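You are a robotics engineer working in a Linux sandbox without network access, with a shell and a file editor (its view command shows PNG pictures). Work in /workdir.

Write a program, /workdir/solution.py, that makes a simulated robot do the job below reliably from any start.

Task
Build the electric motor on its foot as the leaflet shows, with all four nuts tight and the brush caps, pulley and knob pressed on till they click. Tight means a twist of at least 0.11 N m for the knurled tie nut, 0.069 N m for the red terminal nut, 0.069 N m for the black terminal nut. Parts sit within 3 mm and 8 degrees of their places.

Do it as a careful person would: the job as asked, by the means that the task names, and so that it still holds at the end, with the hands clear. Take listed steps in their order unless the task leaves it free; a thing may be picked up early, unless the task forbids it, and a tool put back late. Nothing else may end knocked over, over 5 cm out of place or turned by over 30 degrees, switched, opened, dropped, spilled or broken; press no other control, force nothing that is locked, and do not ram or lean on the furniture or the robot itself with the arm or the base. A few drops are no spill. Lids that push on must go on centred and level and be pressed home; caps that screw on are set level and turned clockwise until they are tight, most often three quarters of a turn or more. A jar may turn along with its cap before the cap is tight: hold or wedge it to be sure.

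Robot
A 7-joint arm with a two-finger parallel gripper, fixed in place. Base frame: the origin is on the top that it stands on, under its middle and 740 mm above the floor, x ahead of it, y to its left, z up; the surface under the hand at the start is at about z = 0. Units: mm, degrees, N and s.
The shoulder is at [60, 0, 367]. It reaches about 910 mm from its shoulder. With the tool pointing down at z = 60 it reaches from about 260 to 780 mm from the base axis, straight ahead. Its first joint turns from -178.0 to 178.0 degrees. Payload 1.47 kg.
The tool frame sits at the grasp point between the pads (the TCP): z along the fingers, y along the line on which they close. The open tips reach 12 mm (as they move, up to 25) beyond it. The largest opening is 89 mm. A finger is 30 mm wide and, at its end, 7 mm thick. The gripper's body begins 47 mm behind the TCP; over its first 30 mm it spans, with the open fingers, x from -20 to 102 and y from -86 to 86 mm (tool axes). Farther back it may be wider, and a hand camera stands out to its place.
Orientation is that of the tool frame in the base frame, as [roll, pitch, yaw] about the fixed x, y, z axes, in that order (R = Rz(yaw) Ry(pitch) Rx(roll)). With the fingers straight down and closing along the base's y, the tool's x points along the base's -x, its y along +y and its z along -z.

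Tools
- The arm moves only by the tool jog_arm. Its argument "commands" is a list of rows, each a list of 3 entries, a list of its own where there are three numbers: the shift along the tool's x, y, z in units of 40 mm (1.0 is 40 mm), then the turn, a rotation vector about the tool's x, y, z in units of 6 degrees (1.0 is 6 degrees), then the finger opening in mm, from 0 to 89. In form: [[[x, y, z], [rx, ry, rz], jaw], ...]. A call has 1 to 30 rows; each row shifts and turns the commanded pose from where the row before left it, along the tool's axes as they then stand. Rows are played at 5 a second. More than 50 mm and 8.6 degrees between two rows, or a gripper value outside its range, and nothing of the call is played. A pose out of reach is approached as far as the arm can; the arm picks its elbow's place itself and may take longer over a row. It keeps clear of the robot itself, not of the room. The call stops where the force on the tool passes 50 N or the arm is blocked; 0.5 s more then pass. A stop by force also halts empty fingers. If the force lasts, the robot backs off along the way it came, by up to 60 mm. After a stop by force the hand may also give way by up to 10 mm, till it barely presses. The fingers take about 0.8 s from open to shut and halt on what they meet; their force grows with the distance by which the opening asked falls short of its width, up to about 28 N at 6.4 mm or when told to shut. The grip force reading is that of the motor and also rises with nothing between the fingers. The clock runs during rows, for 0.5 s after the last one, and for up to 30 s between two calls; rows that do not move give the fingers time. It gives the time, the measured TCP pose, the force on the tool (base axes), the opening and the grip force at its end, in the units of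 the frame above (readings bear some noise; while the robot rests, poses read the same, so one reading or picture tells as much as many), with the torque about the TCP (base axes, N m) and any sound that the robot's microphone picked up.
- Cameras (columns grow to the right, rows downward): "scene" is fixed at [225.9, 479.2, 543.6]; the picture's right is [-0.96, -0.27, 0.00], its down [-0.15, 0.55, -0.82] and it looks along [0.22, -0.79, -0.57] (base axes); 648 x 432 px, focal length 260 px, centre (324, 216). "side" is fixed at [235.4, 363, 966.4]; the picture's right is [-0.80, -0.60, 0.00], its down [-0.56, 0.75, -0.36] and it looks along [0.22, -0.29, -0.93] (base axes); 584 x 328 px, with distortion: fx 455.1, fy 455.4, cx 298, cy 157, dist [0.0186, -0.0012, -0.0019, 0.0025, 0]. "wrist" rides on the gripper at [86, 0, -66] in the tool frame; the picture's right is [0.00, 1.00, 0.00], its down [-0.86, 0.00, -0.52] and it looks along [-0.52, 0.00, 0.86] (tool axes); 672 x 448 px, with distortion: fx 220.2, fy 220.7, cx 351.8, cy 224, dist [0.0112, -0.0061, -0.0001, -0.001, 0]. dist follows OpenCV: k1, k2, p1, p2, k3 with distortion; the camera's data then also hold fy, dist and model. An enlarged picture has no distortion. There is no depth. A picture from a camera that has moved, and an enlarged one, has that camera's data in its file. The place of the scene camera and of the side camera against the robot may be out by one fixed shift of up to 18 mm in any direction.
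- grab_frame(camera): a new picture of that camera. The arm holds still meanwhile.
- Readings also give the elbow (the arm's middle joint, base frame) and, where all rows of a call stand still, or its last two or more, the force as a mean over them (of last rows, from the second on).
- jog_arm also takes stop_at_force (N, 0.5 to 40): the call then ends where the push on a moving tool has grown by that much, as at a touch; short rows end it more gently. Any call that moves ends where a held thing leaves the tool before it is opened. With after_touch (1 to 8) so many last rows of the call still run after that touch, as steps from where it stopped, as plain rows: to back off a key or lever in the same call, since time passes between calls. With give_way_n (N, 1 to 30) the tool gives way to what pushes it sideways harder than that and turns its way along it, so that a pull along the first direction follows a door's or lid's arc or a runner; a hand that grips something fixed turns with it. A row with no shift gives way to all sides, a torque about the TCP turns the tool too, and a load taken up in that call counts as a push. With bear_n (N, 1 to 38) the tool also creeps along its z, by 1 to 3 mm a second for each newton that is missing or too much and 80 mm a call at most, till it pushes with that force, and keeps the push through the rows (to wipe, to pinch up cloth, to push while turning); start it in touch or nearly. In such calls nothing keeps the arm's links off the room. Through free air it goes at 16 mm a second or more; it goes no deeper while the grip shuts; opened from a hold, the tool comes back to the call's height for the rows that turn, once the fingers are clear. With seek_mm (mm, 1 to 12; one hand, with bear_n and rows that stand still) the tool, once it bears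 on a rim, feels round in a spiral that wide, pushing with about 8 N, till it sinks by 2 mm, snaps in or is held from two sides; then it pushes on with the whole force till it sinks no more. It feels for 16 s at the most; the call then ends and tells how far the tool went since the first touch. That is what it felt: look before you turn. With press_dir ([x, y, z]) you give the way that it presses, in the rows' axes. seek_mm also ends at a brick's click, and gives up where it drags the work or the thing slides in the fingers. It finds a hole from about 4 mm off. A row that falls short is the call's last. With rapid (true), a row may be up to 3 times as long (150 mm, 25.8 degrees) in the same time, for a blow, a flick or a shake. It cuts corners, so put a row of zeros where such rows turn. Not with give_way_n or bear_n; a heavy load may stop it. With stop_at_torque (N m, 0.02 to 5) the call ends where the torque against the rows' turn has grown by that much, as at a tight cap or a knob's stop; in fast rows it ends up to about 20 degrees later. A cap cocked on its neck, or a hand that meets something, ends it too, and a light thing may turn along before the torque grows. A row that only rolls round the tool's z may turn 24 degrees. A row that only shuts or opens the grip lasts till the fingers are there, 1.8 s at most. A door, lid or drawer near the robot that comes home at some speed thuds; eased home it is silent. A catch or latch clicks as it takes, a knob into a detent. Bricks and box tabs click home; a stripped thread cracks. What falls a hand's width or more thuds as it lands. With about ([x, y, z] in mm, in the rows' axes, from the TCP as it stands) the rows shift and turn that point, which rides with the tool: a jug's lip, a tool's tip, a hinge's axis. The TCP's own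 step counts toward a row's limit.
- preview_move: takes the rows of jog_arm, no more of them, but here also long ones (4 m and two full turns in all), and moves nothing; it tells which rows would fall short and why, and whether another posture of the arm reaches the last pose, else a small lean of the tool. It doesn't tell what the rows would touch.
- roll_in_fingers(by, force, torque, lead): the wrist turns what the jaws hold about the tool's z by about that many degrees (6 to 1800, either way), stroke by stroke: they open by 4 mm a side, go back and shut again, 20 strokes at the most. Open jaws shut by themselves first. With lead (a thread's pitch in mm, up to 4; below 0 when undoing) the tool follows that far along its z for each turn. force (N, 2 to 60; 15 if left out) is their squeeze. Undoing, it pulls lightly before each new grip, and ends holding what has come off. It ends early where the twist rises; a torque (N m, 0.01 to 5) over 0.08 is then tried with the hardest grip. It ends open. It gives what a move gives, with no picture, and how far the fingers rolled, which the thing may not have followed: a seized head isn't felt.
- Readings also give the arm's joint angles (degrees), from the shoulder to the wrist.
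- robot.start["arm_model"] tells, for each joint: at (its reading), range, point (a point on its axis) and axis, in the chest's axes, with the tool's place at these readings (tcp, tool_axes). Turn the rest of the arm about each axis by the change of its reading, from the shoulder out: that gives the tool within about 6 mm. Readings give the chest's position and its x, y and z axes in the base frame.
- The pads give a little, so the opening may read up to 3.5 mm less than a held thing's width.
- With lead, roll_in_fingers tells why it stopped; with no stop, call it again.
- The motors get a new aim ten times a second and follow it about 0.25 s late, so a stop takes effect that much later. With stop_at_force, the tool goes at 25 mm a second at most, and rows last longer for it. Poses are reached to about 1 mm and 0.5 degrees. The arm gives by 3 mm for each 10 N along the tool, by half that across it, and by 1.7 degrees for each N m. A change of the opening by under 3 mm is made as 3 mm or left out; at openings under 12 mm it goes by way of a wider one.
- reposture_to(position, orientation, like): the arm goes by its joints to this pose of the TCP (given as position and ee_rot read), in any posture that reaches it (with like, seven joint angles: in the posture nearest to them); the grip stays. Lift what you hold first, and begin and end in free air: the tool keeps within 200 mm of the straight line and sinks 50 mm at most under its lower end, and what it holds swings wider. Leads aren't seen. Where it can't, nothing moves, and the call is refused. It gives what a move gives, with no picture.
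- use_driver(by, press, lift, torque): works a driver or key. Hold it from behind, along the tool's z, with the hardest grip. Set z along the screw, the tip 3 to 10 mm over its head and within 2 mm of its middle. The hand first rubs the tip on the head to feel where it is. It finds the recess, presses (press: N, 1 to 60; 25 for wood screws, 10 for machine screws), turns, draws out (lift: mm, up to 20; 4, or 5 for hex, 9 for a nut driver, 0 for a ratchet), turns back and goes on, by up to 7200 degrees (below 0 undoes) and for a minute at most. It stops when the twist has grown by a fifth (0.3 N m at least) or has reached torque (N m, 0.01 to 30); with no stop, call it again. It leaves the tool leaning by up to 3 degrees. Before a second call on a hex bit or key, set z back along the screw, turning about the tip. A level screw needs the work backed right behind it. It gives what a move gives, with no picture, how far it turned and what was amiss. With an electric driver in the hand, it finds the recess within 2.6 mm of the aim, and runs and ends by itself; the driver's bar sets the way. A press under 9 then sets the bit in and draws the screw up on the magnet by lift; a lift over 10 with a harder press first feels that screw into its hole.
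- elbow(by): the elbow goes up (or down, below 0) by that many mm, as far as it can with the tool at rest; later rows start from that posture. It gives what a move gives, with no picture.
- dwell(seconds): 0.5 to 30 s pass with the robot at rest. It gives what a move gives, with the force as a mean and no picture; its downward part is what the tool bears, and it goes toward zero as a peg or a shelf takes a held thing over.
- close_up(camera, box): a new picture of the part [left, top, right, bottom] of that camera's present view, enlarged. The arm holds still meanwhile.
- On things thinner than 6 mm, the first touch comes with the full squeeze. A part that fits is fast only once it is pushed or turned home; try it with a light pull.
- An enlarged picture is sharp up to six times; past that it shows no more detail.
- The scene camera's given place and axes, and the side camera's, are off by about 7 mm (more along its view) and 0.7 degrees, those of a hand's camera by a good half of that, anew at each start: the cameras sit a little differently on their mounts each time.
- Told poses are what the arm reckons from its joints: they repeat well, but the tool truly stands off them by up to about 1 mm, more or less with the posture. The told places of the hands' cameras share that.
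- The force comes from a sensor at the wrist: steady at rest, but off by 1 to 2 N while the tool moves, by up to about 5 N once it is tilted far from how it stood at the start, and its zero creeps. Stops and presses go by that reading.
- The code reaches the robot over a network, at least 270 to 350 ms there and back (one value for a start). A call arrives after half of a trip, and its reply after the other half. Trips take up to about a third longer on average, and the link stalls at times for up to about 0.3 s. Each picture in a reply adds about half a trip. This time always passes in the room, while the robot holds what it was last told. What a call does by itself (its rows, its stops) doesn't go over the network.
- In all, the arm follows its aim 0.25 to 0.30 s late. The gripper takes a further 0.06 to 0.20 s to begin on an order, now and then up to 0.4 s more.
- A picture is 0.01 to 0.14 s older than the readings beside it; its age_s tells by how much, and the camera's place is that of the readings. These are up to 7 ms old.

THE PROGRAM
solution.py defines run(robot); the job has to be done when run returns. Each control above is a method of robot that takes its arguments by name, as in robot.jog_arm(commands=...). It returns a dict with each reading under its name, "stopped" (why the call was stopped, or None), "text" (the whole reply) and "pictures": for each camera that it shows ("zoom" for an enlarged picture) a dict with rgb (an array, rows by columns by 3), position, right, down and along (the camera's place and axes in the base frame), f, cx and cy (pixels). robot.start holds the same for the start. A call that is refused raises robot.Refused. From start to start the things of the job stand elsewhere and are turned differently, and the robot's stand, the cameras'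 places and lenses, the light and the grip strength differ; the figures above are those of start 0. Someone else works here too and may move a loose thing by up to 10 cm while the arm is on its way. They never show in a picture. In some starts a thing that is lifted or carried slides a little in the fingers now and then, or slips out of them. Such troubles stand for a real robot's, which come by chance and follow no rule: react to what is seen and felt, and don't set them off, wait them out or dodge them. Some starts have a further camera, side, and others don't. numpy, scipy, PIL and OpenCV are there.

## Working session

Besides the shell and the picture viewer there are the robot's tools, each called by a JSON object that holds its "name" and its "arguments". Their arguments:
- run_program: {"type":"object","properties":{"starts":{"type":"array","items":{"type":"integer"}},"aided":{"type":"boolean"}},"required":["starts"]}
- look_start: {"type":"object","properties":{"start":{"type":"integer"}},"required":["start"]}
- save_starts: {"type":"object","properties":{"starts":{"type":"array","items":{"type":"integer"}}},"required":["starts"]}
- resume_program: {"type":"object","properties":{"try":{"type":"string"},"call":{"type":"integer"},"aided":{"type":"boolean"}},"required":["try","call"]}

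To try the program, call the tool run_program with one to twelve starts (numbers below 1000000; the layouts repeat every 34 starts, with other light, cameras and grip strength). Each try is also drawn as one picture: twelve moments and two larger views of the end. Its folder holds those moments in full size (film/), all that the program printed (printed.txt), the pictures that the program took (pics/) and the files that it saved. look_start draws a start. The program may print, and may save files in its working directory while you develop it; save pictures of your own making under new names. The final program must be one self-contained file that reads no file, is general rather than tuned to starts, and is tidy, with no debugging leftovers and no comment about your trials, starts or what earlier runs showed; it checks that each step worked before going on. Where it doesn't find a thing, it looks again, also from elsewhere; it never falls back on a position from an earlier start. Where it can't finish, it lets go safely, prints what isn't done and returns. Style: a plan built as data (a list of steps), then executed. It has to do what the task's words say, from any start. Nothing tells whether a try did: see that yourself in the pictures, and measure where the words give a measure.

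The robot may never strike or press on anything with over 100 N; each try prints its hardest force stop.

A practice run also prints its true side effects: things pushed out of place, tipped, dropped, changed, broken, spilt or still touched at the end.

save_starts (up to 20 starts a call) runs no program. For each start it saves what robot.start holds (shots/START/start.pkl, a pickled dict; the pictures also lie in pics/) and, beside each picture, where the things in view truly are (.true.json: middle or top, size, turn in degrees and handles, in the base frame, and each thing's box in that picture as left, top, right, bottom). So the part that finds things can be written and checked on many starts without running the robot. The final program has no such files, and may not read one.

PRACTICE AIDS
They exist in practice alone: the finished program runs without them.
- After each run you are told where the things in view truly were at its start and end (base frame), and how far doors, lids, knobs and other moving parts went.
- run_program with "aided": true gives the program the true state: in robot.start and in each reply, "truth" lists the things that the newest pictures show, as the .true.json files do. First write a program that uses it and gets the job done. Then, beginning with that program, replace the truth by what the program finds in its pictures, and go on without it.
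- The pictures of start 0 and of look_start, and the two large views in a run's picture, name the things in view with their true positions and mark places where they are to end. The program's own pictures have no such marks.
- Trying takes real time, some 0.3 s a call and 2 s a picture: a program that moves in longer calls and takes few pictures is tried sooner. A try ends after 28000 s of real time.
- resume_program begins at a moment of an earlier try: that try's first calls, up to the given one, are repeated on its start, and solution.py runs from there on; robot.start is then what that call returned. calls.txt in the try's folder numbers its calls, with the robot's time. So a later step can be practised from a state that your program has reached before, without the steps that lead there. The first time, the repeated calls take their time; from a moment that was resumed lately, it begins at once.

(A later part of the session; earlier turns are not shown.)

```bash
cd /workdir && cat src/00_head.py src/10_geometry.py src/20_shapes.py src/25_plan.py
```

```text
"""Builds the electric motor on its foot, step by step as the leaflet shows."""

from collections import namedtuple
from functools import lru_cache
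from itertools import islice

import cv2
import numpy as np
from scipy import ndimage
from scipy.optimize import least_squares
from scipy.spatial.transform import Rotation
# ---------------------------------------------------------------- geometry

UP = np.array([0.0, 0.0, 1.0])


def vec(*parts):
    return np.hstack(parts).astype(float)


def unit(v):
    return v / np.maximum(np.linalg.norm(v, axis=-1, keepdims=True), 1e-12)


def wrap(angle, period=360.0):
    return (angle + period / 2) % period - period / 2


def bearing(v):
    return float(np.degrees(np.arctan2(v[1], v[0])))


def turn(degrees):
    """The rotation matrix of a rotation vector given in degrees."""
    return cv2.Rodrigues(np.radians(np.asarray(degrees, float)))[0]


def turn_of(matrix):
    return np.degrees(Rotation.from_matrix(matrix).as_rotvec())


def spin(yaw):
    return turn([0, 0, yaw])


def pointing_down(yaw):
    """Tool axes with the fingers straight down and the camera's side at this bearing."""
    return spin(yaw) @ np.diag([1.0, -1.0, -1.0])


class Pose:
    """A place and three axes; calling it carries points out of its frame."""

    def __init__(self, p=(0, 0, 0), R=None):
        self.p = np.array(p, float)
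        self.R = np.eye(3) if R is None else np.array(R, float)

    def __call__(self, points):
        return np.asarray(points, float) @ self.R.T + self.p

    def __mul__(self, other):
        return Pose(self(other.p), self.R @ other.R)

    def inside(self, points):
        return (np.asarray(points, float) - self.p) @ self.R

    def inverse(self):
        return Pose(-self.p @ self.R, self.R.T)

    def shifted(self, shift):
        return Pose(self.p + shift, self.R)

    def raised(self, height):
        return self.shifted(height * UP)

    def at_height(self, z):
        return Pose(vec(self.p[:2], z), self.R)

    def towards(self, other, share):
        return Pose(self.p + share * (other.p - self.p), self.R @ turn(share * turn_of(self.R.T @ other.R)))

    def apart(self, other):
        return np.linalg.norm(other.p - self.p), np.linalg.norm(turn_of(self.R.T @ other.R))

    @property
    def yaw(self):
        return bearing(self.R[:, 0])

    @property
    def lean(self):
        return float(np.degrees(np.arccos(np.clip(self.R[2, 2], -1, 1))))


def flat(x, y, z=0.0, yaw=0.0):
    return Pose([x, y, z], spin(yaw))


def ring(radius, count):
    angle = (np.arange(count) + 0.5) * 2 * np.pi / count
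    return radius * np.stack([np.cos(angle), np.sin(angle)], 1)


def directions(count):
    """Unit vectors spread evenly over all directions."""
    z, angle = 1 - (2 * np.arange(count) + 1) / count, np.arange(count) * np.pi * (3 - np.sqrt(5))
    return with_z(np.sqrt(1 - z * z)[:, None] * np.stack([np.cos(angle), np.sin(angle)], 1), z)


def lattice(*axes):
    return np.stack(np.meshgrid(*axes, indexing='ij'), -1)


def spread(low, high, step):
    return np.linspace(low, high, int(np.ceil((high - low) / step)) + 1)


def with_z(xy, z):
    xy = np.asarray(xy, float)
    return np.concatenate([xy, np.broadcast_to(np.asarray(z, float), xy.shape[:-1])[..., None]], -1)


class Solid:
    """An upright prism, round (a radius) or a polygon (anticlockwise), with round holes (x, y, radius).

    marks tells which of its edges a picture shows well: t top rim, b bottom rim, s sides, h holes.
    """

    def __init__(self, outline, low, high, at=(0, 0), holes=(), marks='tbsh'):
        self.round = np.isscalar(outline)
        self.corners = (ring(outline, 24) if self.round else np.array(outline, float)) + at
        self.middle = self.corners.mean(0)
        self.radius = np.linalg.norm(self.corners - self.middle, axis=1).max()
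        self.low, self.high, self.holes, self.marks = low, high, holes, marks

    def beyond(self, xy):
        """How far these points lie outside the outline (below 0 inside)."""
        if self.round:
            return np.linalg.norm(xy - self.middle, axis=-1) - self.radius
        side = np.roll(self.corners, -1, 0) - self.corners
        rel = xy[..., None, :] - self.corners
        along = np.clip((rel * side).sum(-1) / (side * side).sum(-1), 0, 1)
        distance = np.linalg.norm(rel - along[..., None] * side, axis=-1).min(-1)
        straddles = (rel[..., 1] >= 0) != (rel[..., 1] >= side[:, 1])
        left = (rel[..., 0] * side[:, 1] - rel[..., 1] * side[:, 0]) * np.sign(side[:, 1]) < 0
        return np.where((straddles & left).sum(-1) % 2 == 1, -distance, distance)

    def distance(self, points):
        out = self.beyond(points[..., :2])
        over = np.maximum(points[..., 2] - self.high, self.low - points[..., 2])
        return np.hypot(np.maximum(out, 0), np.maximum(over, 0)) + np.minimum(np.maximum(out, over), 0)

    def depth(self, points):
        """How deep these points lie in its material."""
        bores = [np.linalg.norm(points[..., :2] - (x, y), axis=-1) - radius for x, y, radius in self.holes]
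        return np.min([-self.distance(points), *bores], 0)

    def hides(self, points, eye, slack=-0.15):
        """Whether the solid, grown by slack, stands between these points and the eye."""
        ray = eye - points
        rise = np.where(np.abs(ray[:, 2]) < 1e-6, 1e-6, ray[:, 2])
        ends = (np.array([[self.low - slack], [self.high + slack]]) - points[:, 2]) / rise
        first, last = np.clip(ends.min(0), 0, 1), np.clip(ends.max(0), 0, 1)
        across, offset = ray[:, :2], points[:, :2] - self.middle
        nearest = np.clip(-(offset * across).sum(1) / ((across * across).sum(1) + 1e-9), first, last)
        hit = (last > first) & (np.linalg.norm(offset + nearest[:, None] * across, axis=1) < self.radius + slack)
        if not self.round and hit.any():
            share = first[hit, None] + (last - first)[hit, None] * np.linspace(0, 1, 9)
            hit[hit] = self.beyond(points[hit, None, :2] + share[..., None] * across[hit, None]).min(1) < slack
        return hit

    def rim(self, step):
        """Points along the outline and the way that it runs there."""
        if self.round:
            return circle_rim(self.middle, self.radius, step)
        points, ways = [], []
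        for a, b in zip(self.corners, np.roll(self.corners, -1, 0)):
            count = max(1, int(np.linalg.norm(b - a) / step))
            points.append(a + (b - a) * ((np.arange(count) + 0.5) / count)[:, None])
            ways.append(np.tile(unit(b - a), (count, 1)))
        return np.vstack(points), np.vstack(ways)

    def skin(self, step):
        """Points all over its outside."""
        low, high = self.corners.min(0), self.corners.max(0)
        face = lattice(*[spread(a, b, step) for a, b in zip(low, high)]).reshape(-1, 2)
        face = face[self.beyond(face) < 0.01]
        rim = self.rim(step)[0]
        return np.vstack([with_z(face, self.low), with_z(face, self.high)]
                         + [with_z(rim, z) for z in spread(self.low, self.high, step)])

    def edges(self, eye, step):
        """Lists of (points, directions) on the edges that face the eye."""
        found = []
        xy, way = self.rim(step)
        facing = ((eye[:2] - xy) * way[:, ::-1] * [1, -1]).sum(1) > 0
        for mark, z, open_side in (('t', self.high, eye[2] > self.high), ('b', self.low, eye[2] < self.low)):
            if mark in self.marks:
                keep = facing | open_side
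                found.append((with_z(xy[keep], z), with_z(way[keep], 0)))
        if 'h' in self.marks and not self.low <= eye[2] <= self.high:
            for x, y, radius in self.holes:
                xy, way = circle_rim(np.array([x, y]), radius, step * 0.6)
                found.append((with_z(xy, self.high if eye[2] > self.high else self.low), with_z(way, 0)))
        reach = np.linalg.norm(eye[:2] - self.middle)
        if 's' in self.marks and self.round and reach > 2 * self.radius:
            to_eye, sine = unit(eye[:2] - self.middle), self.radius / reach
            count = max(1, int((self.high - self.low) * reach / np.linalg.norm(eye - vec(self.middle, 0)) / step))
            z = self.low + (self.high - self.low) * (np.arange(count) + 0.5) / count
            for side in (-1, 1):
                out = sine * to_eye + side * np.sqrt(1 - sine ** 2) * to_eye[::-1] * [-1, 1]
                found.append((with_z(np.tile(self.middle + self.radius * out, (count, 1)), z), np.tile(UP, (count, 1))))
        return found


def circle_rim(centre, radius, step):
    out = ring(1.0, max(10, int(2 * np.pi * radius / step)))
    return centre + radius * out, out[:, ::-1] * [-1, 1]


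def slab(length, width, corner=0.0):
    x, y = length / 2, width / 2
    if not corner:
        return [(x, -y), (x, y), (-x, y), (-x, -y)]
    return mirrored([(x - corner, -y), (x, corner - y), (x, y - corner), (x - corner, y)])


def mirrored(half):
    return list(half) + [(-x, y) for x, y in reversed(half)]


def hidden(points, eye, screens, slack=-0.15):
    """Which points the (pose, solids) pairs hide from the eye."""
    out = np.zeros(len(points), bool)
    for pose, solids in screens:
        local, local_eye = pose.inside(points), pose.inside(eye)
        for solid in solids:
            out |= solid.hides(local, local_eye, slack)
    return out
# ---------------------------------------------------------------- the kit

PLATE_TOP = 14.0
ROD, PIN, HOLDER, FRONT = 42.0, (24.0, 41.0), 13.0, -52.0
RED_POST, BLACK_POST, SWITCH_POST = (-58.0, FRONT), (-14.0, FRONT), (48.0, FRONT)
BRUSH_HOLES = (-19, 19)


def post(radius, low, tip, flat_radius, at=(0, 0)):
    """A pin with a pointed end."""
    return [Solid(radius, low, tip - 2.2, at, marks='s'), Solid(flat_radius, tip - 2.2, tip, at, marks='t')]


FOOT = [Solid(slab(152, 132, 3), 0, 13, (0, -6.3), marks=''),
        Solid(slab(146, 126, 3), 13, PLATE_TOP, (0, -6.3), marks=''),
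        Solid(slab(190, 18), 0, 5, marks=''),
        Solid(9, PLATE_TOP, 24, holes=[(0, 0, 2.2)]),
        Solid(11, PLATE_TOP, 19, RED_POST), Solid(11, PLATE_TOP, 19, BLACK_POST),
        Solid(17, PLATE_TOP, 17, SWITCH_POST),
        *post(2.5, 19, 26, 1.4, RED_POST), *post(2.5, 19, 26, 1.4, BLACK_POST), *post(2, 17, 38, 0.9, SWITCH_POST),
        *post(2.5, PLATE_TOP, 75, 1.4, (-ROD, 0)), *post(2.5, PLATE_TOP, 75, 1.4, (ROD, 0)),
        *post(2, PLATE_TOP, 34, 0.9, (-PIN[0], PIN[1])), *post(2, PLATE_TOP, 34, 0.9, PIN)]
FOOT_HOLES = np.array([(12.7 * i, 12.7 * j - 6.0, PLATE_TOP - 0.5) for i in range(-5, 6) for j in range(-4, 5)
                       if (j > -3 or 0 <= i <= 2) and not (j in (0, 1) and abs(i) in (0, 3))])

TERMINAL_NUT = [Solid(9.3, 0, 1.5, holes=[(0, 0, 2.7), (0, 0, 4.5)], marks='bh'),
                Solid(9.3, 1.5, 12, holes=[(0, 0, 2.85)], marks='tsh')]
SHAPES = {
    'steel spacer': [Solid(6.9, 0, 11.9, holes=[(0, 0, 3)])],
    'brass spacer': [Solid(6.9, 0, 15.9, holes=[(0, 0, 3)])],
    'field core': [Solid(mirrored([(30, -27), (52, -14), (52, 14), (41, 20.5), (41, 50), (38, 53), (30.5, 53),
                                   (30.5, 27)]), 0, 18, holes=[(-ROD, 0, 2.8), (ROD, 0, 2.8), (0, 0, 19.5)])],
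    'field coil': [Solid(slab(11, 24, 1.5), 0, 43, (x, 0), [(x, 0, 2.4)]) for x in (-24, 24)]
    + [Solid(slab(37, 17), 13, 29, marks='')],
    'armature': [Solid(17, 33, 39.6, marks='ts'), Solid(18, 12, 29, marks='bs'), Solid(2, 0, 12, marks=''),
                 *post(2, 39.6, 86, 0.9)],
    'brush plate': [Solid(mirrored([(16, -24), (53, -9), (53, 9), (16, 24)]), 0, 2.9, marks='th',
                          holes=[(-ROD, 0, 2.9), (ROD, 0, 2.9), (0, 0, 2.4)])]
    + [Solid(4.8, 2.9, 11, (0, y), [(0, y, 3.3)], marks='th') for y in (-HOLDER, HOLDER)],
    'tie nut': [Solid(9.6, 0.8, 10, holes=[(0, 0, 2.8)]), Solid(8.3, 0, 0.8, holes=[(0, 0, 2.8)], marks='bh')],
    'carbon brush': [Solid(3, 0, 16), Solid(3, 16, 24, marks='ts')],
    'brush cap': [Solid(7, 0, 1, holes=[(0, 0, 5.2)], marks='bh'), Solid(7, 1, 16.5, marks='ts')],
    'pulley': [Solid(13, 0, 2, holes=[(0, 0, 2.4)], marks='bh'), Solid(13, 2, 9.3, marks='t'), Solid(6, 9.3, 12.8)],
    'red nut': TERMINAL_NUT,
    'black nut': TERMINAL_NUT,
    'switch wheel': [Solid(15.5, 0, 0.5, holes=[(0, 0, 2.4)], marks='bh'), Solid(15.5, 0.5, 2.5, marks='t'),
                     Solid(6.8, 2.5, 12, holes=[(0, 0, 2.4)])],
    'switch knob': [Solid(8, 0, 11.5, holes=[(0, 0, 2.4)]), Solid(6.5, 11.5, 13, marks='t')],
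    'brush block': [Solid(slab(72, 28, 3), 0, 12, holes=[(x, 0, 3.4) for x in BRUSH_HOLES], marks='tb')],
    'spare block': [Solid(slab(48, 48, 3), 0, 13, holes=[(0, 0, 2.2)])],
}

PLATE_REST = [Solid(slab(64, 10), 0, 4)] + [Solid(slab(10, 40), 0, 9, (x, 0)) for x in (-37, 37)]
ALIKE_ENDS = ('steel spacer', 'brass spacer', 'field core', 'field coil')

# Lightness, red against green and yellow against blue of each kind (of a brush's copper end), as against the bench.
PAINTS = {
    'steel spacer': (-0.2, 0.02, 0.01), 'brass spacer': (-0.3, 0.15, 0.38), 'field core': (-0.15, 0.05, 0.04),
    'field coil': (-0.6, 0.39, 0.18), 'armature': (-0.35, 0.18, 0.11), 'brush plate': (-0.25, 0.37, 0.17),
    'tie nut': (-0.1, 0.13, 0.42), 'carbon brush': (-0.4, 0.35, 0.28), 'brush cap': (-0.65, 0.02, 0.01),
    'pulley': (-0.2, -0.27, 0.02), 'red nut': (-0.45, 0.67, 0.03), 'black nut': (-0.65, 0.02, 0.01),
    'switch wheel': (0, 0.43, 0.4), 'switch knob': (0, 0.08, 0.15), 'brush block': (0, 0.3, 0.35),
    'spare block': (0, 0.3, 0.35),
}

# How things may rest, as (tilt, height of what they rest on): the usual way first, then on a side or upside down.
RESTS = {kind: [((0, 0), 0), ((0, 90), 0), ((0, 180), 0)] for kind in SHAPES}
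RESTS.update({
    'field core': [((0, 0), 0), ((0, 180), 0)],
    'field coil': [((0, 0), 0), ((90, 0), 0), ((180, 0), 0)],
    'armature': [((0, 0), 0), ((0, 35), 0), ((0, 90), 0)],
    'brush plate': [((0, 0), 9), ((0, 0), 0), ((0, 180), 0)],
    'carbon brush': [((0, 90), 0), ((0, 0), 0)],
    'brush block': [((0, 0), 0)], 'spare block': [((0, 0), 0)],
})
# How a part is gripped: across this width, the finger tips this high over its underside (a leaning hand's lower
# corner no lower than floor), closing along this bearing of its own frame (None for round parts). The pads can
# touch it between the two heights of span, at this x of the part. A spare grip only serves to move it into the open.
Grip = namedtuple('Grip', 'width tips floor closing span x', defaults=(0,))
GRIPS = {
    'steel spacer': Grip(13.8, 2, 1.6, None, (0, 12)),
    'brass spacer': Grip(13.8, 3, 1.6, None, (0, 16)),
    'field core': Grip(54, 3, 1.6, 90, (0, 18)),
    'field coil': Grip(59, 32.5, 32, 0, (26, 43)),
    'armature': Grip(4, 52, 44, None, (48, 82)),
    'brush plate': Grip(48, -3, -7.4, 90, (0, 3)),
    'tie nut': Grip(19.2, 2, 1.6, None, (1, 10)),
    'carbon brush': Grip(6, 14, 13, None, (4, 24)),
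    'brush cap': Grip(14, 4, 2, None, (0, 16)),
    'pulley': Grip(26, 1.6, 1.6, None, (0, 9)),
    'red nut': Grip(19.4, 2.5, 1.6, None, (0, 12)),
    'black nut': Grip(19.4, 2.5, 1.6, None, (0, 12)),
    'switch wheel': Grip(13.6, 4.2, 4, None, (3, 12)),
    'switch knob': Grip(16, 2.5, 1.6, None, (0, 11.5)),
}
SPARE_GRIPS = {'field coil': [Grip(24, 22, 12, 90, (5, 43), x) for x in (-24, 24)]}

# ---------------------------------------------------------------- the plan

# A step sets a part at a place of the foot. Its underside meets the pin or hole at the height entry, is let go at
# rest and ends at seat: by itself, screwed down to a torque (N m), or pressed till it clicks.
Step = namedtuple('Step', 'part at entry rest seat torque click', defaults=(0, False))
PLAN = [
    Step('steel spacer', (-ROD, 0), 75, 14, 14),
    Step('steel spacer', (ROD, 0), 75, 14, 14),
    Step('field core', (0, 0), 75, 26, 26),
    Step('brass spacer', (-ROD, 0), 75, 44, 44),
    Step('brass spacer', (ROD, 0), 75, 44, 44),
    Step('field coil', (0, PIN[1]), 34, 14, 14),
    Step('armature', (0, 0), 34, 16, 16),
    Step('brush plate', (0, 0), 102, 60, 60),
    Step('tie nut', (-ROD, 0), 75, 68, 63, torque=0.15),
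    Step('tie nut', (ROD, 0), 75, 68, 63, torque=0.15),
    Step('carbon brush', (0, HOLDER), 71, 60, 55.6),
    Step('carbon brush', (0, -HOLDER), 71, 60, 55.6),
    Step('brush cap', (0, HOLDER), 79.6, 67.2, 66, click=True),
    Step('brush cap', (0, -HOLDER), 79.6, 67.2, 66, click=True),
    Step('pulley', (0, 0), 102, 93.5, 92.3, click=True),
    Step('black nut', BLACK_POST, 26, 24, 19, torque=0.11),
    Step('red nut', RED_POST, 26, 24, 19, torque=0.11),
    Step('switch wheel', SWITCH_POST, 38, 17, 17),
    Step('switch knob', SWITCH_POST, 38, 30.4, 29.3, click=True),
]
```

```bash
cd /workdir && cat src/60_room.py src/75_grasp.py
```

```text
# ---------------------------------------------------------------- room for the hand

SKY, LEAFLET_TOP, WALL = 330.0, 275.0, 400
STAND = [Solid(slab(284, 354), 73, 102, (0, 45)), Solid(112, 0, 75),
         Solid(55, 100, 120, (-113, 172)), Solid(38, 100, 900, (-113, 172))]
ROBOT = STAND + [Solid(65, 100, 120, (60, 0)), Solid(55, 100, 300, (60, 0)), Solid(88, 290, 450, (60, 0))]


def disc(radius):
    span = np.arange(-np.floor(radius), radius + 0.01)
    return (np.linalg.norm(lattice(span, span), axis=-1) <= radius + 0.3).astype(np.uint8)


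class Room:
    """How high things stand around the foot, millimetre by millimetre, and where the robot's stand is."""

    CORNER, SIZE, MARGINS = np.array([-640, -520]), (1280, 1040), (12, 6, 3, 1.5, 0)

    def __init__(self, foot, ground=LEAFLET_TOP, bodies=()):
        """ground holds the heights of what has no model, bodies are (pose, solids) pairs."""
        self.foot = foot
        heights = np.zeros(self.SIZE, np.float32) + ground
        heights[:, WALL - self.CORNER[1]:] = 2000
        for pose, solids in bodies:
            place = foot.inverse() * pose
            for solid in solids:
                if place.lean < 5:
                    cover = self.cover(place(with_z(solid.corners, solid.high)))
                    np.maximum(heights, place.p[2] + solid.high, out=heights, where=cover)
                else:
                    points = place(solid.skin(0.7))
                    np.maximum.at(heights, self.cells(points), points[:, 2])
        self.levels = [cv2.dilate(heights, disc(margin)) for margin in self.MARGINS]

    @classmethod
    def cells(cls, points):
        return tuple(np.clip(np.round(points[:, :2] - cls.CORNER).astype(int), 0, np.array(cls.SIZE) - 1).T)

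    @classmethod
    def cover(cls, outline):
        corners = ((outline[:, 1::-1] - cls.CORNER[::-1]) * 8).astype(np.int32)
        return cv2.fillPoly(np.zeros(cls.SIZE, np.uint8), [corners], 1, shift=3) > 0

    def around(self, points, headroom=0.4, fixed=ROBOT):
        """The widest margin that is free around these points; below 0, how deep they reach into something."""
        near = points[(np.abs(points[:, :2] - [0, 45]) < [185, 205]).all(1)]
        to_stand = min(solid.distance(near).min() for solid in fixed) if len(near) else np.inf
        points = self.foot.inside(points)
        cells, lowest = self.cells(points), points[:, 2] - headroom
        for margin, level in zip(self.MARGINS, self.levels):
            depth = max((level[cells] - lowest).max(), margin - to_stand)
            if depth <= 0:
                return margin
        return -depth

    def free_spots(self, reach):
        """Points of the bare bench, each with the distance to the nearest thing, where that is over reach."""
        clear = cv2.distanceTransform(np.uint8(self.levels[-1] == 0), cv2.DIST_L2, 5)
        spots = with_z(lattice(spread(-400, 300, 20), spread(-260, 200, 20)).reshape(-1, 2), 0)
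        spots, clear = self.foot(spots), clear[self.cells(spots)]
        clear = np.minimum(clear, STAND[0].beyond(spots[:, :2]) - 60)
        return spots[clear > reach], clear[clear > reach]

    def along(self, poses, body, headroom=0.4):
        return min([self.around(pose(body), headroom) for pose in poses], default=self.MARGINS[0])


def way_up(linkage, room, pose, height, body):
    """Poses from this one up to the height: straight up where there is room, else drawing back along the fingers."""
    back, ways = pose.R[:2, 2] / min(pose.R[2, 2], -0.5), []
    rises = spread(0, max(height - pose.p[2], 0), 12)[1:]
    wanted = min(room.around(pose(body)), 3)
    for slant in (0, 1, 2):
        way = [linkage.within_reach(pose.shifted(vec(slant * back * np.clip(rise - 6, 0, 130), rise))) for rise in rises]
        ways.append((room.along(way, body), -slant, way))
        if ways[-1][0] >= wanted or np.linalg.norm(back) < 0.1:
            break
    return max(ways)[2]


def approachable(linkage, room, tool, body):
    """Whether the arm can come down to this pose."""
    if linkage.posture(tool) is None:
        return False
    way = way_up(linkage, room, tool, tool.p[2] + 120, body)
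    above = linkage.posture(way[-1])
    return room.along(way, body) >= 0 and above is not None and room.around(linkage.forearm(above), 16, STAND) > -4


def plan_route(arm, room, goal, body):
    """Poses up from the hand and down to the goal, no higher than it takes to swing the body's points across."""
    linkage, start, routes = arm.linkage, arm.aim, []
    lowest = max(start.p[2], goal.p[2])
    for height in spread(lowest, max(lowest, SKY + 40), 20):
        up = [start] + way_up(linkage, room, start, height, body)
        down = way_up(linkage, room, goal, height, body)[::-1] + [goal]
        first, last = linkage.posture(up[-1], arm.joints), linkage.posture(down[0])
        if first is None or last is None:
            continue
        margin = min(min(room.around(linkage.place(joints)[0](body), 16), room.around(linkage.forearm(joints), 16, STAND))
                     for joints in postures_between(first, last))
        routes.append((margin, -height, up, down))
        if margin >= room.MARGINS[0]:
            break
    if not routes or max(routes)[0] < -8:
        raise Trouble('the way is blocked')
    return max(routes)[2:]


def travel(arm, room, goal, opening=None, load=None):
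    """Brings the hand up, across and down to the goal: empty with this opening, or holding the load's points."""
    widths = np.round([arm.gap, arm.gap if opening is None else opening])
    body = hand_points(widths.max() + 1, widths.min())
    up, down = plan_route(arm, room, goal, body if load is None else np.vstack([body, load]))
    arm.go(*up[2::2], up[-1], *([] if opening is None else [opening]))
    arm.swing(down[0])
    arm.go(*down[2::2], goal, None)
# ---------------------------------------------------------------- choosing grips

CRAMP = {12: 0, 6: 1, 3: 4, 1.5: 12, 0: 40}
OPEN_TO_TAKE, OPEN_TO_LEAVE = 14, 6


def hand_on(grip, heading, lean=0, aside=0):
    """The tool's pose in a part's frame. A leaning hand holds the part near the lower corner of its pads."""
    side, sine, cosine = 1 if lean >= 0 else -1, np.sin(np.radians(abs(lean))), np.cos(np.radians(lean))
    corner_height = max(grip.floor, grip.tips - 16 * sine)
    corner_past = min((grip.tips + 2.5 - corner_height) / max(sine, 1e-6), 16) * cosine
    axes = pointing_down(heading) @ turn([0, lean, 0])
    corner = (aside - side * corner_past) * spin(heading)[:, 0] + [grip.x, 0, corner_height]
    return Pose(corner - axes @ [-side * 16, 0, tip_reach(grip.width)], axes)


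def hand_around(grip, opening):
    return hand_points(round(grip.width + opening), round(grip.width))


def touch_of(grip, hand):
    """The length along which the pads touch a part that the hand holds so."""
    x, _, z = hand.inside(spread(*grip.span, 0.25)[:, None] * UP + [grip.x, 0, 0]).T
    return 0.25 * np.sum((np.abs(x) < 15) & (np.abs(z - tip_reach(grip.width) + 16) < 16))


def cleared(room, thing, hand):
    """The hand, raised out of whatever the thing rests on."""
    tool = thing.pose * hand
    depth = -room.around(tool(hand_around(thing.grip, OPEN_TO_TAKE)))
    return thing.pose.inverse() * tool.raised(depth + 0.3) if depth > 0 else hand


def plain_holds(room, thing):
    """Ways to take a thing that stands upright, as (drawback, tool's pose in the thing's frame), best first."""
    grip = thing.grip
    styles = [(0, 0), (0, 8), (0, -8)] + [(sign * lean, 0) for lean in (10, 20, 28, 36) for sign in (1, -1)]
    styles += [(0, 11), (0, -11), (45, 0), (-45, 0), (54, 0), (54, -2), (60, 0), (60, -2)]
    holds = []
    for lean, aside in styles:
        headings = range(0, 360, 10 if lean < 50 else 4) if grip.closing is None else (grip.closing - 90, grip.closing + 90)
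        drawback = 0.5 * abs(lean) + 0.25 * abs(aside) + 12 * (abs(aside) > 8)
        holds += [(drawback, hand_on(grip, heading, lean, aside)) for heading in headings]
    if thing.kind == 'brush plate':
        holds = [(drawback, cleared(room, thing, hand)) for drawback, hand in holds]
    return [hold for hold in holds if touch_of(grip, hold[1]) > 1.5]


def pinches(room, thing):
    """Ways to take a thing that has fallen over, with the fingers closing level, as plain_holds gives them."""
    grip, up, holds = thing.grip, thing.pose.R[2], []
    if grip.closing is not None:
        closings = (grip.closing, grip.closing + 180)
    else:
        closings = range(0, 360, 20) if abs(up[2]) > 0.97 else (bearing(up) - 90, bearing(up) + 90)
    for closing in closings:
        across = spin(closing)[:, 0]
        if abs(up @ across) > 0.9:
            continue
        for lean in (0, 20, -20, -28, -35, 35, 45, 54, 60):
            along = turn(lean * across) @ unit((up @ across) * across - up)
            axes = np.stack([np.cross(across, along), across, along], 1)
            for aside in np.arange(-24, 24.1, 2):
                hand = Pose([grip.x, 0, np.mean(grip.span)] - axes @ [aside, 0, tip_reach(grip.width) - 12], axes)
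                hand = cleared(room, thing, hand)
                touch = touch_of(grip, hand)
                if touch > min(3.5, 0.6 * np.ptp(grip.span), 0.45 * grip.width):
                    holds.append((0.05 * abs(lean) + 40 / touch + 0.02 * abs(aside), hand))
    return sorted(holds, key=lambda hold: hold[0])


def holds_on(room, thing):
    """The ways to take a thing as it rests; those like one that has failed on it come off worse."""
    return [(drawback + 25 * sum((thing.pose * hand).apart(tool)[1] < 15 for tool in thing.shunned), hand)
            for drawback, hand in (plain_holds if thing.pose.lean < 15 else pinches)(room, thing)]


def awkwardness(linkage, room, tool, body):
    """How cramped, twisted or stretched the arm is at a pose; infinite where it can't be."""
    twist, slack = abs(linkage.twist_of(tool)), min(linkage.slack(tool) + linkage.slack(tool.raised(25)))
    if twist > TWIST_LIMIT or slack < -3 or tool.lean < 115:
        return np.inf
    strain = max(twist - 100, 0) / 10 + twist / 200 + max(20 - slack, 0) ** 2 / 30
    return CRAMP.get(room.around(tool(body)), np.inf) + strain


def takeable(linkage, room, thing, hand):
    """Whether the hand can get there, and would touch the thing with its pads alone."""
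    points = hand(hand_around(thing.grip, 2))
    points = points[np.linalg.norm(points, axis=1) < 100]
    return (min(solid.distance(points).min() for solid in thing.solids) > -1
            and approachable(linkage, room, thing.pose * hand, hand_around(thing.grip, OPEN_TO_TAKE)))


def turned_poses(kind, pose):
    """The poses in which a part looks as it does in this one."""
    yaws = range(0, 360, 10) if GRIPS[kind].closing is None else (0,) if kind == 'field core' else (0, 180)
    return [pose * flat(0, 0, 0, yaw) for yaw in yaws]


def easiest_goal(linkage, room, grip, hand, goals):
    """Of the part's goal poses, the one that suits this hold best, after its awkwardness."""
    body = hand_around(grip, OPEN_TO_LEAVE)
    costs = [awkwardness(linkage, room, goal * hand, body) for goal in goals]
    for i in np.argsort(costs):
        if np.isfinite(costs[i]) and linkage.posture(goals[i] * hand) is not None:
            return costs[i], goals[i]
    return np.inf, None


def choose_hold(linkage, room, thing, holds, goals):
    """The hold that serves best to take a thing and to set it at one of the goals; None if none does."""
    body, best, best_hand, tried = hand_around(thing.grip, OPEN_TO_TAKE), np.inf, None, {}
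    for drawback, hand in holds:
        cost = drawback + awkwardness(linkage, room, thing.pose * hand, body) if drawback < best else np.inf
        if cost < best:
            in_hand = hand.inverse()
            style = tuple(vec(in_hand.p, in_hand.R[:, 2], in_hand.R[:, 0] * (thing.grip.closing is not None)).round(1))
            if style not in tried:
                tried[style] = easiest_goal(linkage, room, thing.grip, hand, goals)[0]
            if cost + tried[style] < best and takeable(linkage, room, thing, hand):
                best, best_hand = cost + tried[style], hand
    return best_hand


def parking_spots(linkage, room, thing):
    """A few roomy spots of the bench within the arm's easy reach."""
    skin = skin_of(thing.kind)
    reach = np.linalg.norm((skin - skin.mean(0))[:, :2], axis=1).max()
    spots, clear = room.free_spots(reach + 14)
    costs = (np.abs(np.linalg.norm((spots - linkage.shoulder)[:, :2], axis=1) - 470) / 40
             - np.minimum(clear - reach, 60) / 8 + np.linalg.norm(spots - thing.middle, axis=1) / 100)
    chosen = []
    for spot in spots[np.argsort(costs)]:
        if len(chosen) < 8 and all(np.linalg.norm(spot - other) > 50 for other in chosen):
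            chosen.append(spot)
    return chosen


def set_down(part, hand, tilt):
    """How the held part comes down on the bench, tilted about the fingers' line: its pose and the fall that is left."""
    rests = [resting(part.kind, way * tilt * hand.R[:, 1]) for way in (1, -1)]
    rest = max(rests, key=lambda rest: (rest * hand).lean)
    fall = max(0.8 - (rest * hand)(hand_around(part.grip, OPEN_TO_LEAVE))[:, 2].min(), 0)
    return rest.shifted(vec(-rest(skin_of(part.kind).mean(0))[:2], fall)), fall


def parkings(linkage, room, part, hand, tilt, spots):
    """The poses in which the hand can leave a part at one of the spots, the easiest first."""
    rest, body = set_down(part, hand, tilt)[0], hand_around(part.grip, OPEN_TO_TAKE)
    for spot in spots:
        poses = [flat(*spot, yaw) * rest for yaw in range(0, 360, 15)]
        costs = [awkwardness(linkage, room, pose * hand, body) for pose in poses]
        for i in np.argsort(costs):
            if costs[i] < 12 and approachable(linkage, room, poses[i] * hand, body):
                yield poses[i]


def choose_parking(linkage, room, thing, goals, tilt):
    """A hold on a thing and a pose on the bench, tilted so, from which it can be taken on; None if there is none."""
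    holds, body = holds_on(room, thing), hand_around(thing.grip, OPEN_TO_TAKE)
    falls = [set_down(thing, hand, tilt)[1] for _, hand in holds]
    ranked = [(drawback + 1.5 * fall + awkwardness(linkage, room, thing.pose * hand, body), hand)
              for (drawback, hand), fall in zip(holds, falls) if fall < min(8, 0.55 * thing.grip.width)]
    hands = (hand for cost, hand in sorted(ranked, key=lambda hold: hold[0])
             if np.isfinite(cost) and takeable(linkage, room, thing, hand))
    spots = parking_spots(linkage, room, thing)
    for hand in islice(hands, 4):
        for pose in islice(parkings(linkage, room, thing, hand, tilt, spots), 30):
            parked = Thing(thing.kind, pose.raised(-pose(skin_of(thing.kind))[:, 2].min()))
            if choose_move(linkage, room, parked, goals, (0,) if tilt else ()):
                return hand, pose
    return None


def choose_move(linkage, room, thing, goals, tilts=(0, 90)):
    """Sets a thing's grip and gives the hold, with the pose in which to park it first (None: straight to a goal).

    A fallen thing is parked upright or, where that is too much for one move, on its side so that the next one can do.
    """
    kind, thing.grip = thing.kind, GRIPS[thing.kind]
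    if thing.pose.lean < 6 or kind in ('armature', 'carbon brush'):
        hand = choose_hold(linkage, room, thing, holds_on(room, thing), goals)
        if hand:
            return hand, None
    for tilt in tilts:
        if thing.upright and tilt or kind == 'armature' and not thing.upright and not tilt:
            continue
        for thing.grip in [GRIPS[kind]] + SPARE_GRIPS.get(kind, []) * (not tilt):
            move = choose_parking(linkage, room, thing, goals, tilt)
            if move:
                return move
    return None


def choose_stroke(linkage, room, grip, pose):
    """The poses of the longest clockwise stroke that the hand has room for around a nut."""
    body, best, outward = hand_around(grip, OPEN_TO_LEAVE), (0, None), linkage.bearing_of(pose.p)
    for aside in (0, 8, -8):
        hands = [Pose(pose.p) * hand_on(grip, outward + twist, 0, aside) for twist in range(135, -136, -5)]
        margins = np.array([room.around(hand(body)) for hand in hands])
        for margin, worth in ((3, 1.0), (1.5, 0.6)):
            for span, in ndimage.find_objects(ndimage.label(margins >= margin)[0]):
                first = int(np.clip(len(hands) // 2 - 18, span.start, max(span.start, span.stop - 37)))
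                stroke = hands[first:min(span.stop, first + 37)]
                merit = min(len(stroke), 20) * worth * (0.6 if aside else 1) + 0.01 * len(stroke)
                if merit > best[0] and len(stroke) > 4:
                    best = merit, stroke
    if best[1] is None:
        raise Trouble('there is no room to turn it')
    return best[1]


def fingertips_on(top, heading, lean=0, aside=0, across=0):
    """The tool's pose with this spot of the shut finger tips on a point."""
    axes = pointing_down(heading) @ turn([0, lean, 0])
    return Pose(top - axes @ [aside, across, tip_reach(0)], axes)


def choose_push(linkage, room, top):
    """The pose in which the shut finger tips rest on this point."""
    tools = [fingertips_on(top, heading, 0, aside) for aside in (0, 8, -8) for heading in range(0, 360, 10)]
    costs = [awkwardness(linkage, room, tool, hand_points(0, 0)) + np.linalg.norm((tool.p - top)[:2]) / 4
             for tool in tools]
    if np.isinf(min(costs)):
        raise Trouble('there is no room to press it')
    return tools[int(np.argmin(costs))]


def choose_slide(linkage, room, thing, goals):
    """A pose with the shut finger tips on a hemmed-in thing, and the shift that brings it to where it can be taken."""
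    skin, body = thing.pose(skin_of(thing.kind)), hand_points(0, 0)
    top = vec(skin[skin[:, 2] > skin[:, 2].max() - 0.5, :2].mean(0), skin[:, 2].max())
    spots = [(0, aside, across) for aside in (0, 8, -8, 13, -13) for across in (0, 4, -4)]
    spots += [(lean, -16 * np.sign(lean), 0) for lean in (20, -20, 40, -40)]
    tools = [(abs(lean) + abs(aside) / 2 + abs(across), fingertips_on(top, heading, lean, aside, across))
             for lean, aside, across in spots for heading in range(0, 360, 15)]
    tools = [(drawback + awkwardness(linkage, room, tool, body), tool) for drawback, tool in tools]
    tools = [tool for cost, tool in sorted(tools, key=lambda entry: entry[0]) if np.isfinite(cost)]
    slides = []
    for shift in with_z(np.vstack([ring(length, 24) for length in (20, 40)]), 0):
        shifts = spread(0.2, 1, 0.2)[:, None] * shift
        margins = [room.around(skin + part, -1.5) for part in shifts]
        if min(margins) >= 0:
            rolling = np.linalg.norm(np.cross(thing.pose.R[:, 2], unit(shift))) * (abs(thing.pose.R[2, 2]) < 0.7)
            slides.append((20 * rolling - sum(margins), shifts))
    for _, shifts in sorted(slides, key=lambda slide: slide[0])[:8]:
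        tool = next((tool for tool in tools[:60] if room.along(map(tool.shifted, shifts), body) >= 0
                     and approachable(linkage, room, tool, body)), None)
        if tool and choose_move(linkage, room, Thing(thing.kind, thing.pose.shifted(shifts[-1])), goals):
            return tool, shifts[-1]
    raise Trouble('there is no room to take it')
```

```bash
cd /workdir && cat src/80_fitter.py src/90_main.py
```

```text
# ---------------------------------------------------------------- the handwork

class Fitter:
    """Carries out the steps of the plan."""

    TRIES = 12

    def __init__(self, arm, bench):
        self.arm, self.bench, self.linkage = arm, bench, arm.linkage
        self.held, self.in_hand, self.misfits = None, None, 0

    def carry_out(self, step):
        part = None
        self.arm.sounds.clear()
        for _ in range(self.TRIES):
            try:
                if part not in self.bench.built:
                    part = self.set_part(step)
                if step.torque or step.click:
                    (self.screw if step.torque else self.press)(step, part)
                return
            except Trouble as trouble:
                print(f'The {step.part}: {trouble}.')
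                self.withdraw(step)
        raise Trouble(f'the {step.part} could not be fitted')

    def goals(self, step):
        return turned_poses(step.part, self.bench.foot * flat(*step.at, step.rest))

    def set_part(self, step):
        """Fetches a part, by way of the bench if it has to be turned up, and sets it at its place."""
        bench = self.bench
        if self.held and (self.misfits > 1 or self.held.grip != GRIPS[step.part]):
            self.put_aside()
        for _ in range(5):
            if self.held:
                return self.insert(step)
            thing = bench.locate(step.part)
            if self.sits(step, thing, step.rest):
                bench.take(thing)
                bench.built.append(thing)
                return thing
            move = choose_move(self.linkage, bench.room(thing), thing, self.goals(step))
            if not move:
                self.slide_out(thing, self.goals(step))
                continue
            hand, parking = move
            self.pick(thing, hand)
            if parking:
                self.park(parking)
        raise Trouble('it cannot be turned up')

    def touch(self, tool):
        """Brings the shut finger tips down on what is at this pose. Returns whether they met something."""
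        arm = self.arm
        travel(arm, self.bench.room(), tool.raised(25), 0)
        if arm.play(tool.raised(5), None, step=4, stop_at_force=6):
            arm.play(tool.raised(-4), None, step=1, stop_at_force=4)
        return bool(arm.stopped)

    def slide_out(self, thing, goals):
        """Draws a thing into the open under the shut finger tips."""
        arm, bench = self.arm, self.bench
        bench.doubt(thing)
        tool, shift = choose_slide(self.linkage, bench.room(thing), thing, goals)
        if self.touch(tool):
            arm.bear(4, 5, arm.aim.shifted(shift), None, step=2)
            thing.pose = thing.pose.shifted(shift)
        arm.back_off(20)

    def clear_of(self, thing, tool):
        """Poses up from the tool's till the open fingers are well above the thing."""
        body = hand_around(thing.grip, OPEN_TO_TAKE)
        rise = max(35, thing.pose(skin_of(thing.kind))[:, 2].max() - tool(body)[:, 2].min() + 10)
        return way_up(self.linkage, self.bench.room(thing), tool, tool.p[2] + rise, body)

    def pick(self, thing, hand):
        arm, bench, width = self.arm, self.bench, thing.grip.width
        travel(arm, bench.room(), self.clear_of(thing, thing.pose * hand)[-1], width + OPEN_TO_TAKE)
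        turning = 0 if thing.round else 5
        fit = bench.fit(thing, [bench.picture_of(thing, 30)], [3, 3, 0, 0, 0, turning], 4)
        if fit.support < 0.35:
            bench.doubt(thing)
            raise Trouble('it is not where it was')
        thing.pose = fit.pose
        try:
            self.close_on(thing, thing.pose * hand)
        except Trouble:
            thing.shunned.append(thing.pose * hand)
            bench.doubt(thing)
            raise
        thing.pose = bench.fit(thing, [bench.picture_of(thing)], [1, 1, 0, 0, 0, turning], 1.5).pose
        bench.take(thing)
        self.held, self.in_hand, self.misfits = thing, arm.tool.inverse() * thing.pose, 0
        if not arm.play(arm.aim.raised(12), step=4, stop_at_force=15):
            raise Trouble('it does not come up with the hand')

    def close_on(self, thing, tool):
        """Lowers the open fingers around a thing and shuts them. Where the thing lies low, they feel for the ground."""
        arm, width = self.arm, thing.grip.width
        way = self.clear_of(thing, tool)[::-1]
        feeling = self.bench.room(thing).around(tool(hand_around(thing.grip, OPEN_TO_TAKE)), 1.0) < 0
        stretch = max(tip_reach(width) - tip_reach(width + OPEN_TO_TAKE), 0) * -tool.R[2, 2]
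        arm.go(way[0], None)
        if arm.play(*way[1:], tool.raised(3 * feeling), None, step=4, stop_at_force=6) and feeling:
            arm.play(tool.raised(-2 - stretch), None, step=0.7, stop_at_force=3)
        if not arm.stopped:
            arm.settle(tool, 0.6)
        elif arm.tool.p[2] < tool.p[2] + 1.8:
            arm.back_off(0.6 + stretch)
        else:
            raise Trouble('the fingers met something')
        arm.go(max(width - 8, 0), None, bound=True)
        if abs(arm.gap - width) > 2.5:
            raise Trouble('the fingers did not close on it')

    def carry(self, pose):
        """Brings the held part to this pose, then looks whether it has slid down in the fingers and allows for it."""
        arm, bench, part = self.arm, self.bench, self.held
        travel(arm, bench.room(), pose * self.in_hand.inverse(), load=self.in_hand(skin_of(part.kind)))
        part.pose = arm.tool * self.in_hand
        rise, clarity = bench.gauge(part, bench.picture_of(part, 40), -16, 3)
        if clarity > 0.4 and rise < -1.9:
            self.in_hand = arm.tool.inverse() * part.pose.raised(rise)

    def let_go(self, pose):
        """Opens the fingers and draws them away from the part, which is then expected at this pose."""
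        arm, part = self.arm, self.held
        arm.go(arm.gap + OPEN_TO_LEAVE, None, bound=True)
        self.held, part.pose, part.unsure = None, pose, True
        self.bench.loose.append(part)
        arm.go(*self.clear_of(part, arm.aim), None, step=12)

    def park(self, pose):
        """Sets the held part down on the bench."""
        arm, kind = self.arm, self.held.kind
        self.carry(pose.raised(22))
        tool, fall = pose * self.in_hand.inverse(), pose(skin_of(kind))[:, 2].min()
        if arm.play(tool.raised(4), None, step=3, stop_at_force=5):
            arm.play(tool.raised(-fall - 3), None, step=0.7, stop_at_force=3)
        self.mind_hold()
        arm.back_off(0.5)
        self.let_go(pose.raised(-fall))

    def put_aside(self):
        part, hand, room = self.held, self.in_hand.inverse(), self.bench.room()
        tilt = min((0, 90, 180), key=lambda tilt: set_down(part, hand, tilt)[1])
        pose = next(parkings(self.linkage, room, part, hand, tilt, parking_spots(self.linkage, room, part)), None)
        if pose is None:
            raise Trouble('there is no room to set it down')
        self.park(pose)

    def holding(self):
        return self.held and abs(self.arm.gap - self.held.grip.width) < 2.5

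    def mind_hold(self):
        if not self.holding():
            raise Trouble('it slipped out of the fingers')

    def insert(self, step):
        arm, bench, part = self.arm, self.bench, self.held
        self.misfits += 1
        goal = easiest_goal(self.linkage, bench.room(), part.grip, self.in_hand.inverse(), self.goals(step))[1]
        if goal is None:
            raise Trouble('the hand has no room at its place')
        way_in = step.entry - step.rest
        self.carry(goal.raised(way_in + 20))
        tool, first = goal * self.in_hand.inverse(), np.zeros(3)
        if part.kind == 'brush plate':
            shaft = next(thing for thing in bench.built if thing.kind == 'armature')
            first = vec((shaft.pose([0, 0, 86]) - goal.p)[:2], 0)
        if arm.play(tool.shifted(first).raised(way_in + 4), None, step=4, stop_at_force=6):
            arm.settle(tool.shifted(first).raised(way_in + 4))
        if first.any():
            self.thread(tool.p[2] + way_in - 6, 2.5, 0)
            arm.go(tool.raised(way_in - 8), step=1, bound=True)
        self.thread(tool.p[2], min(2.5, 0.6 * way_in), 1.5 if step.rest == step.seat or step.torque or step.click else 0)
        self.let_go(goal)
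        bench.take(part)
        bench.built.append(part)
        self.check(step, part, step.rest if step.torque or step.click else step.seat)
        return part

    def thread(self, height, short, beyond):
        """Lowers the held part till the tool is at most this short of the height, feeling for the hole where it stops."""
        arm = self.arm
        for seek in (2, 3, 4, None):
            arm.play(arm.aim.at_height(height - beyond), None, step=1, stop_at_force=4)
            self.mind_hold()
            if arm.tool.p[2] < height + short:
                return
            if seek:
                arm.bear(4, 3, seek_mm=seek)
        raise Trouble('it does not go on')

    def sits(self, step, thing, highest):
        *at, height = self.bench.foot.inside(thing.pose.p)
        return thing.pose.lean < 6 and np.hypot(*np.subtract(at, step.at)) < 2 and step.seat - 2 < height < highest + 2

    def check(self, step, part, height):
        """Looks whether the part sits at its place and height, from several sides if one picture leaves doubt."""
        bench = self.bench
        part.pose, part.unsure = part.pose.at_height(height), False
        view = bench.picture_of(part, 30)
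        if part.kind == 'armature':
            part.pose = bench.fit(part, [view], [0.3, 0.3, 0.3, 3, 3, 0], 4).pose
        rise, clarity = bench.gauge(part, view, -5, 10)
        if clarity > 0.3 and abs(rise) < 2:
            return
        due = part.pose
        if bench.examine(part) and self.sits(step, part, height):
            part.pose = due
            return
        bench.built.remove(part)
        bench.loose.append(part)
        part.unsure = True
        raise Trouble('it does not sit at its place')

    def screw(self, step, nut):
        """Turns the nut down stroke by stroke, till two strokes in a row end at the torque."""
        arm, bench, opening = self.arm, self.bench, nut.grip.width + OPEN_TO_LEAVE
        stroke = choose_stroke(self.linkage, bench.room(nut), nut.grip, nut.pose.at_height(step.seat))
        travel(arm, bench.room(), stroke[0].raised(25), opening)
        if not arm.play(stroke[0], None, step=4, stop_at_force=6):
            raise Trouble('the fingers met something')
        turned, stops = 0, 0
        while stops < 2:
            if turned > 4000:
                raise Trouble('it does not get tight')
            arm.go(0, None, bound=True)
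            if abs(arm.gap - nut.grip.width) > 2.5:
                break
            arm.play(*stroke[1::1 if stops else 2], stop_at_torque=step.torque)
            stops = stops + 1 if arm.stopped else 0
            reached = int(np.argmin([hand.apart(arm.tool)[1] for hand in stroke]))
            turned += 5 * max(reached, 1)
            arm.go(opening, *stroke[:reached][::-2], stroke[0])
        arm.go(opening, arm.aim.raised(30), None, step=12)
        self.check(step, nut, step.seat)
        if stops < 2:
            raise Trouble('the fingers did not close on it')

    def clicked(self):
        return any('snap' in sound for sound in self.arm.sounds)

    def press(self, step, part):
        """Presses on the part's top with the shut finger tips, harder and harder, till it clicks."""
        arm, bench = self.arm, self.bench
        tool = choose_push(self.linkage, bench.room(part), part.pose([0, 0, skin_of(part.kind)[:, 2].max()]))
        for force in (12, 18, 24, 30, 36) if self.touch(tool) else ():
            if not self.clicked():
                arm.bear(force, 8)
        arm.back_off(20)
        arm.go(part.grip.width + OPEN_TO_LEAVE, None)
        self.check(step, part, step.seat)
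        if not self.clicked():
            raise Trouble('it does not click')

    def withdraw(self, step=None):
        """Takes the hand up and away from its work, with the part if it still holds one that comes along."""
        arm, bench = self.arm, self.bench
        arm.play(None, None, bound=True)
        if self.holding():
            arm.play(arm.aim.raised(15), None, step=3, stop_at_force=15)
        if self.held and (arm.stopped or not self.holding()):
            self.lose(step)
        if not self.held and arm.jaw < arm.gap - 1:
            arm.play(arm.gap + OPEN_TO_LEAVE, None, bound=True)
        body = hand_points(round(arm.gap), round(arm.gap))
        arm.play(*way_up(self.linkage, bench.room(), arm.tool, max(arm.tool.p[2] + 20, 180), body), None, step=12)
        if self.held and not self.holding():
            self.lose(step)

    def lose(self, step):
        """Notes where the part that has left the hand may be: stuck there, down its pin, back in its block or nearby."""
        part, self.held, home = self.held, None, self.bench.taken[-1]
        part.pose, part.unsure = self.arm.tool * self.in_hand, True
        if abs(self.arm.gap - part.grip.width) < 2.5:
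            self.bench.loose.append(part)
        elif step and np.linalg.norm((part.pose.p - self.goals(step)[0].p)[:2]) < 4:
            part.pose = part.pose.at_height(step.rest)
            self.bench.loose.append(part)
        elif in_block(home) and np.linalg.norm((part.pose.p - home.pose.p)[:2]) < 30:
            part.pose = home.pose
            self.bench.loose.append(part)
        else:
            self.bench.miss(part.pose.p)

    def finish(self):
        """Leaves the hand empty and clear of everything."""
        try:
            if self.held:
                self.put_aside()
        except Trouble as trouble:
            print(f'The part in the hand: {trouble}.')
        self.withdraw()
def run(robot):
    arm, fitter, done = Arm(robot), None, 0
    try:
        fitter = Fitter(arm, Bench(arm, Eye(robot, arm)))
        for step in PLAN:
            fitter.carry_out(step)
            done += 1
        print('The motor is built.')
    except Trouble as trouble:
        print(f'Stopped, as {trouble}. Not done: {", ".join(step.part for step in PLAN[done:])}.')
    if fitter:
        fitter.finish()
```

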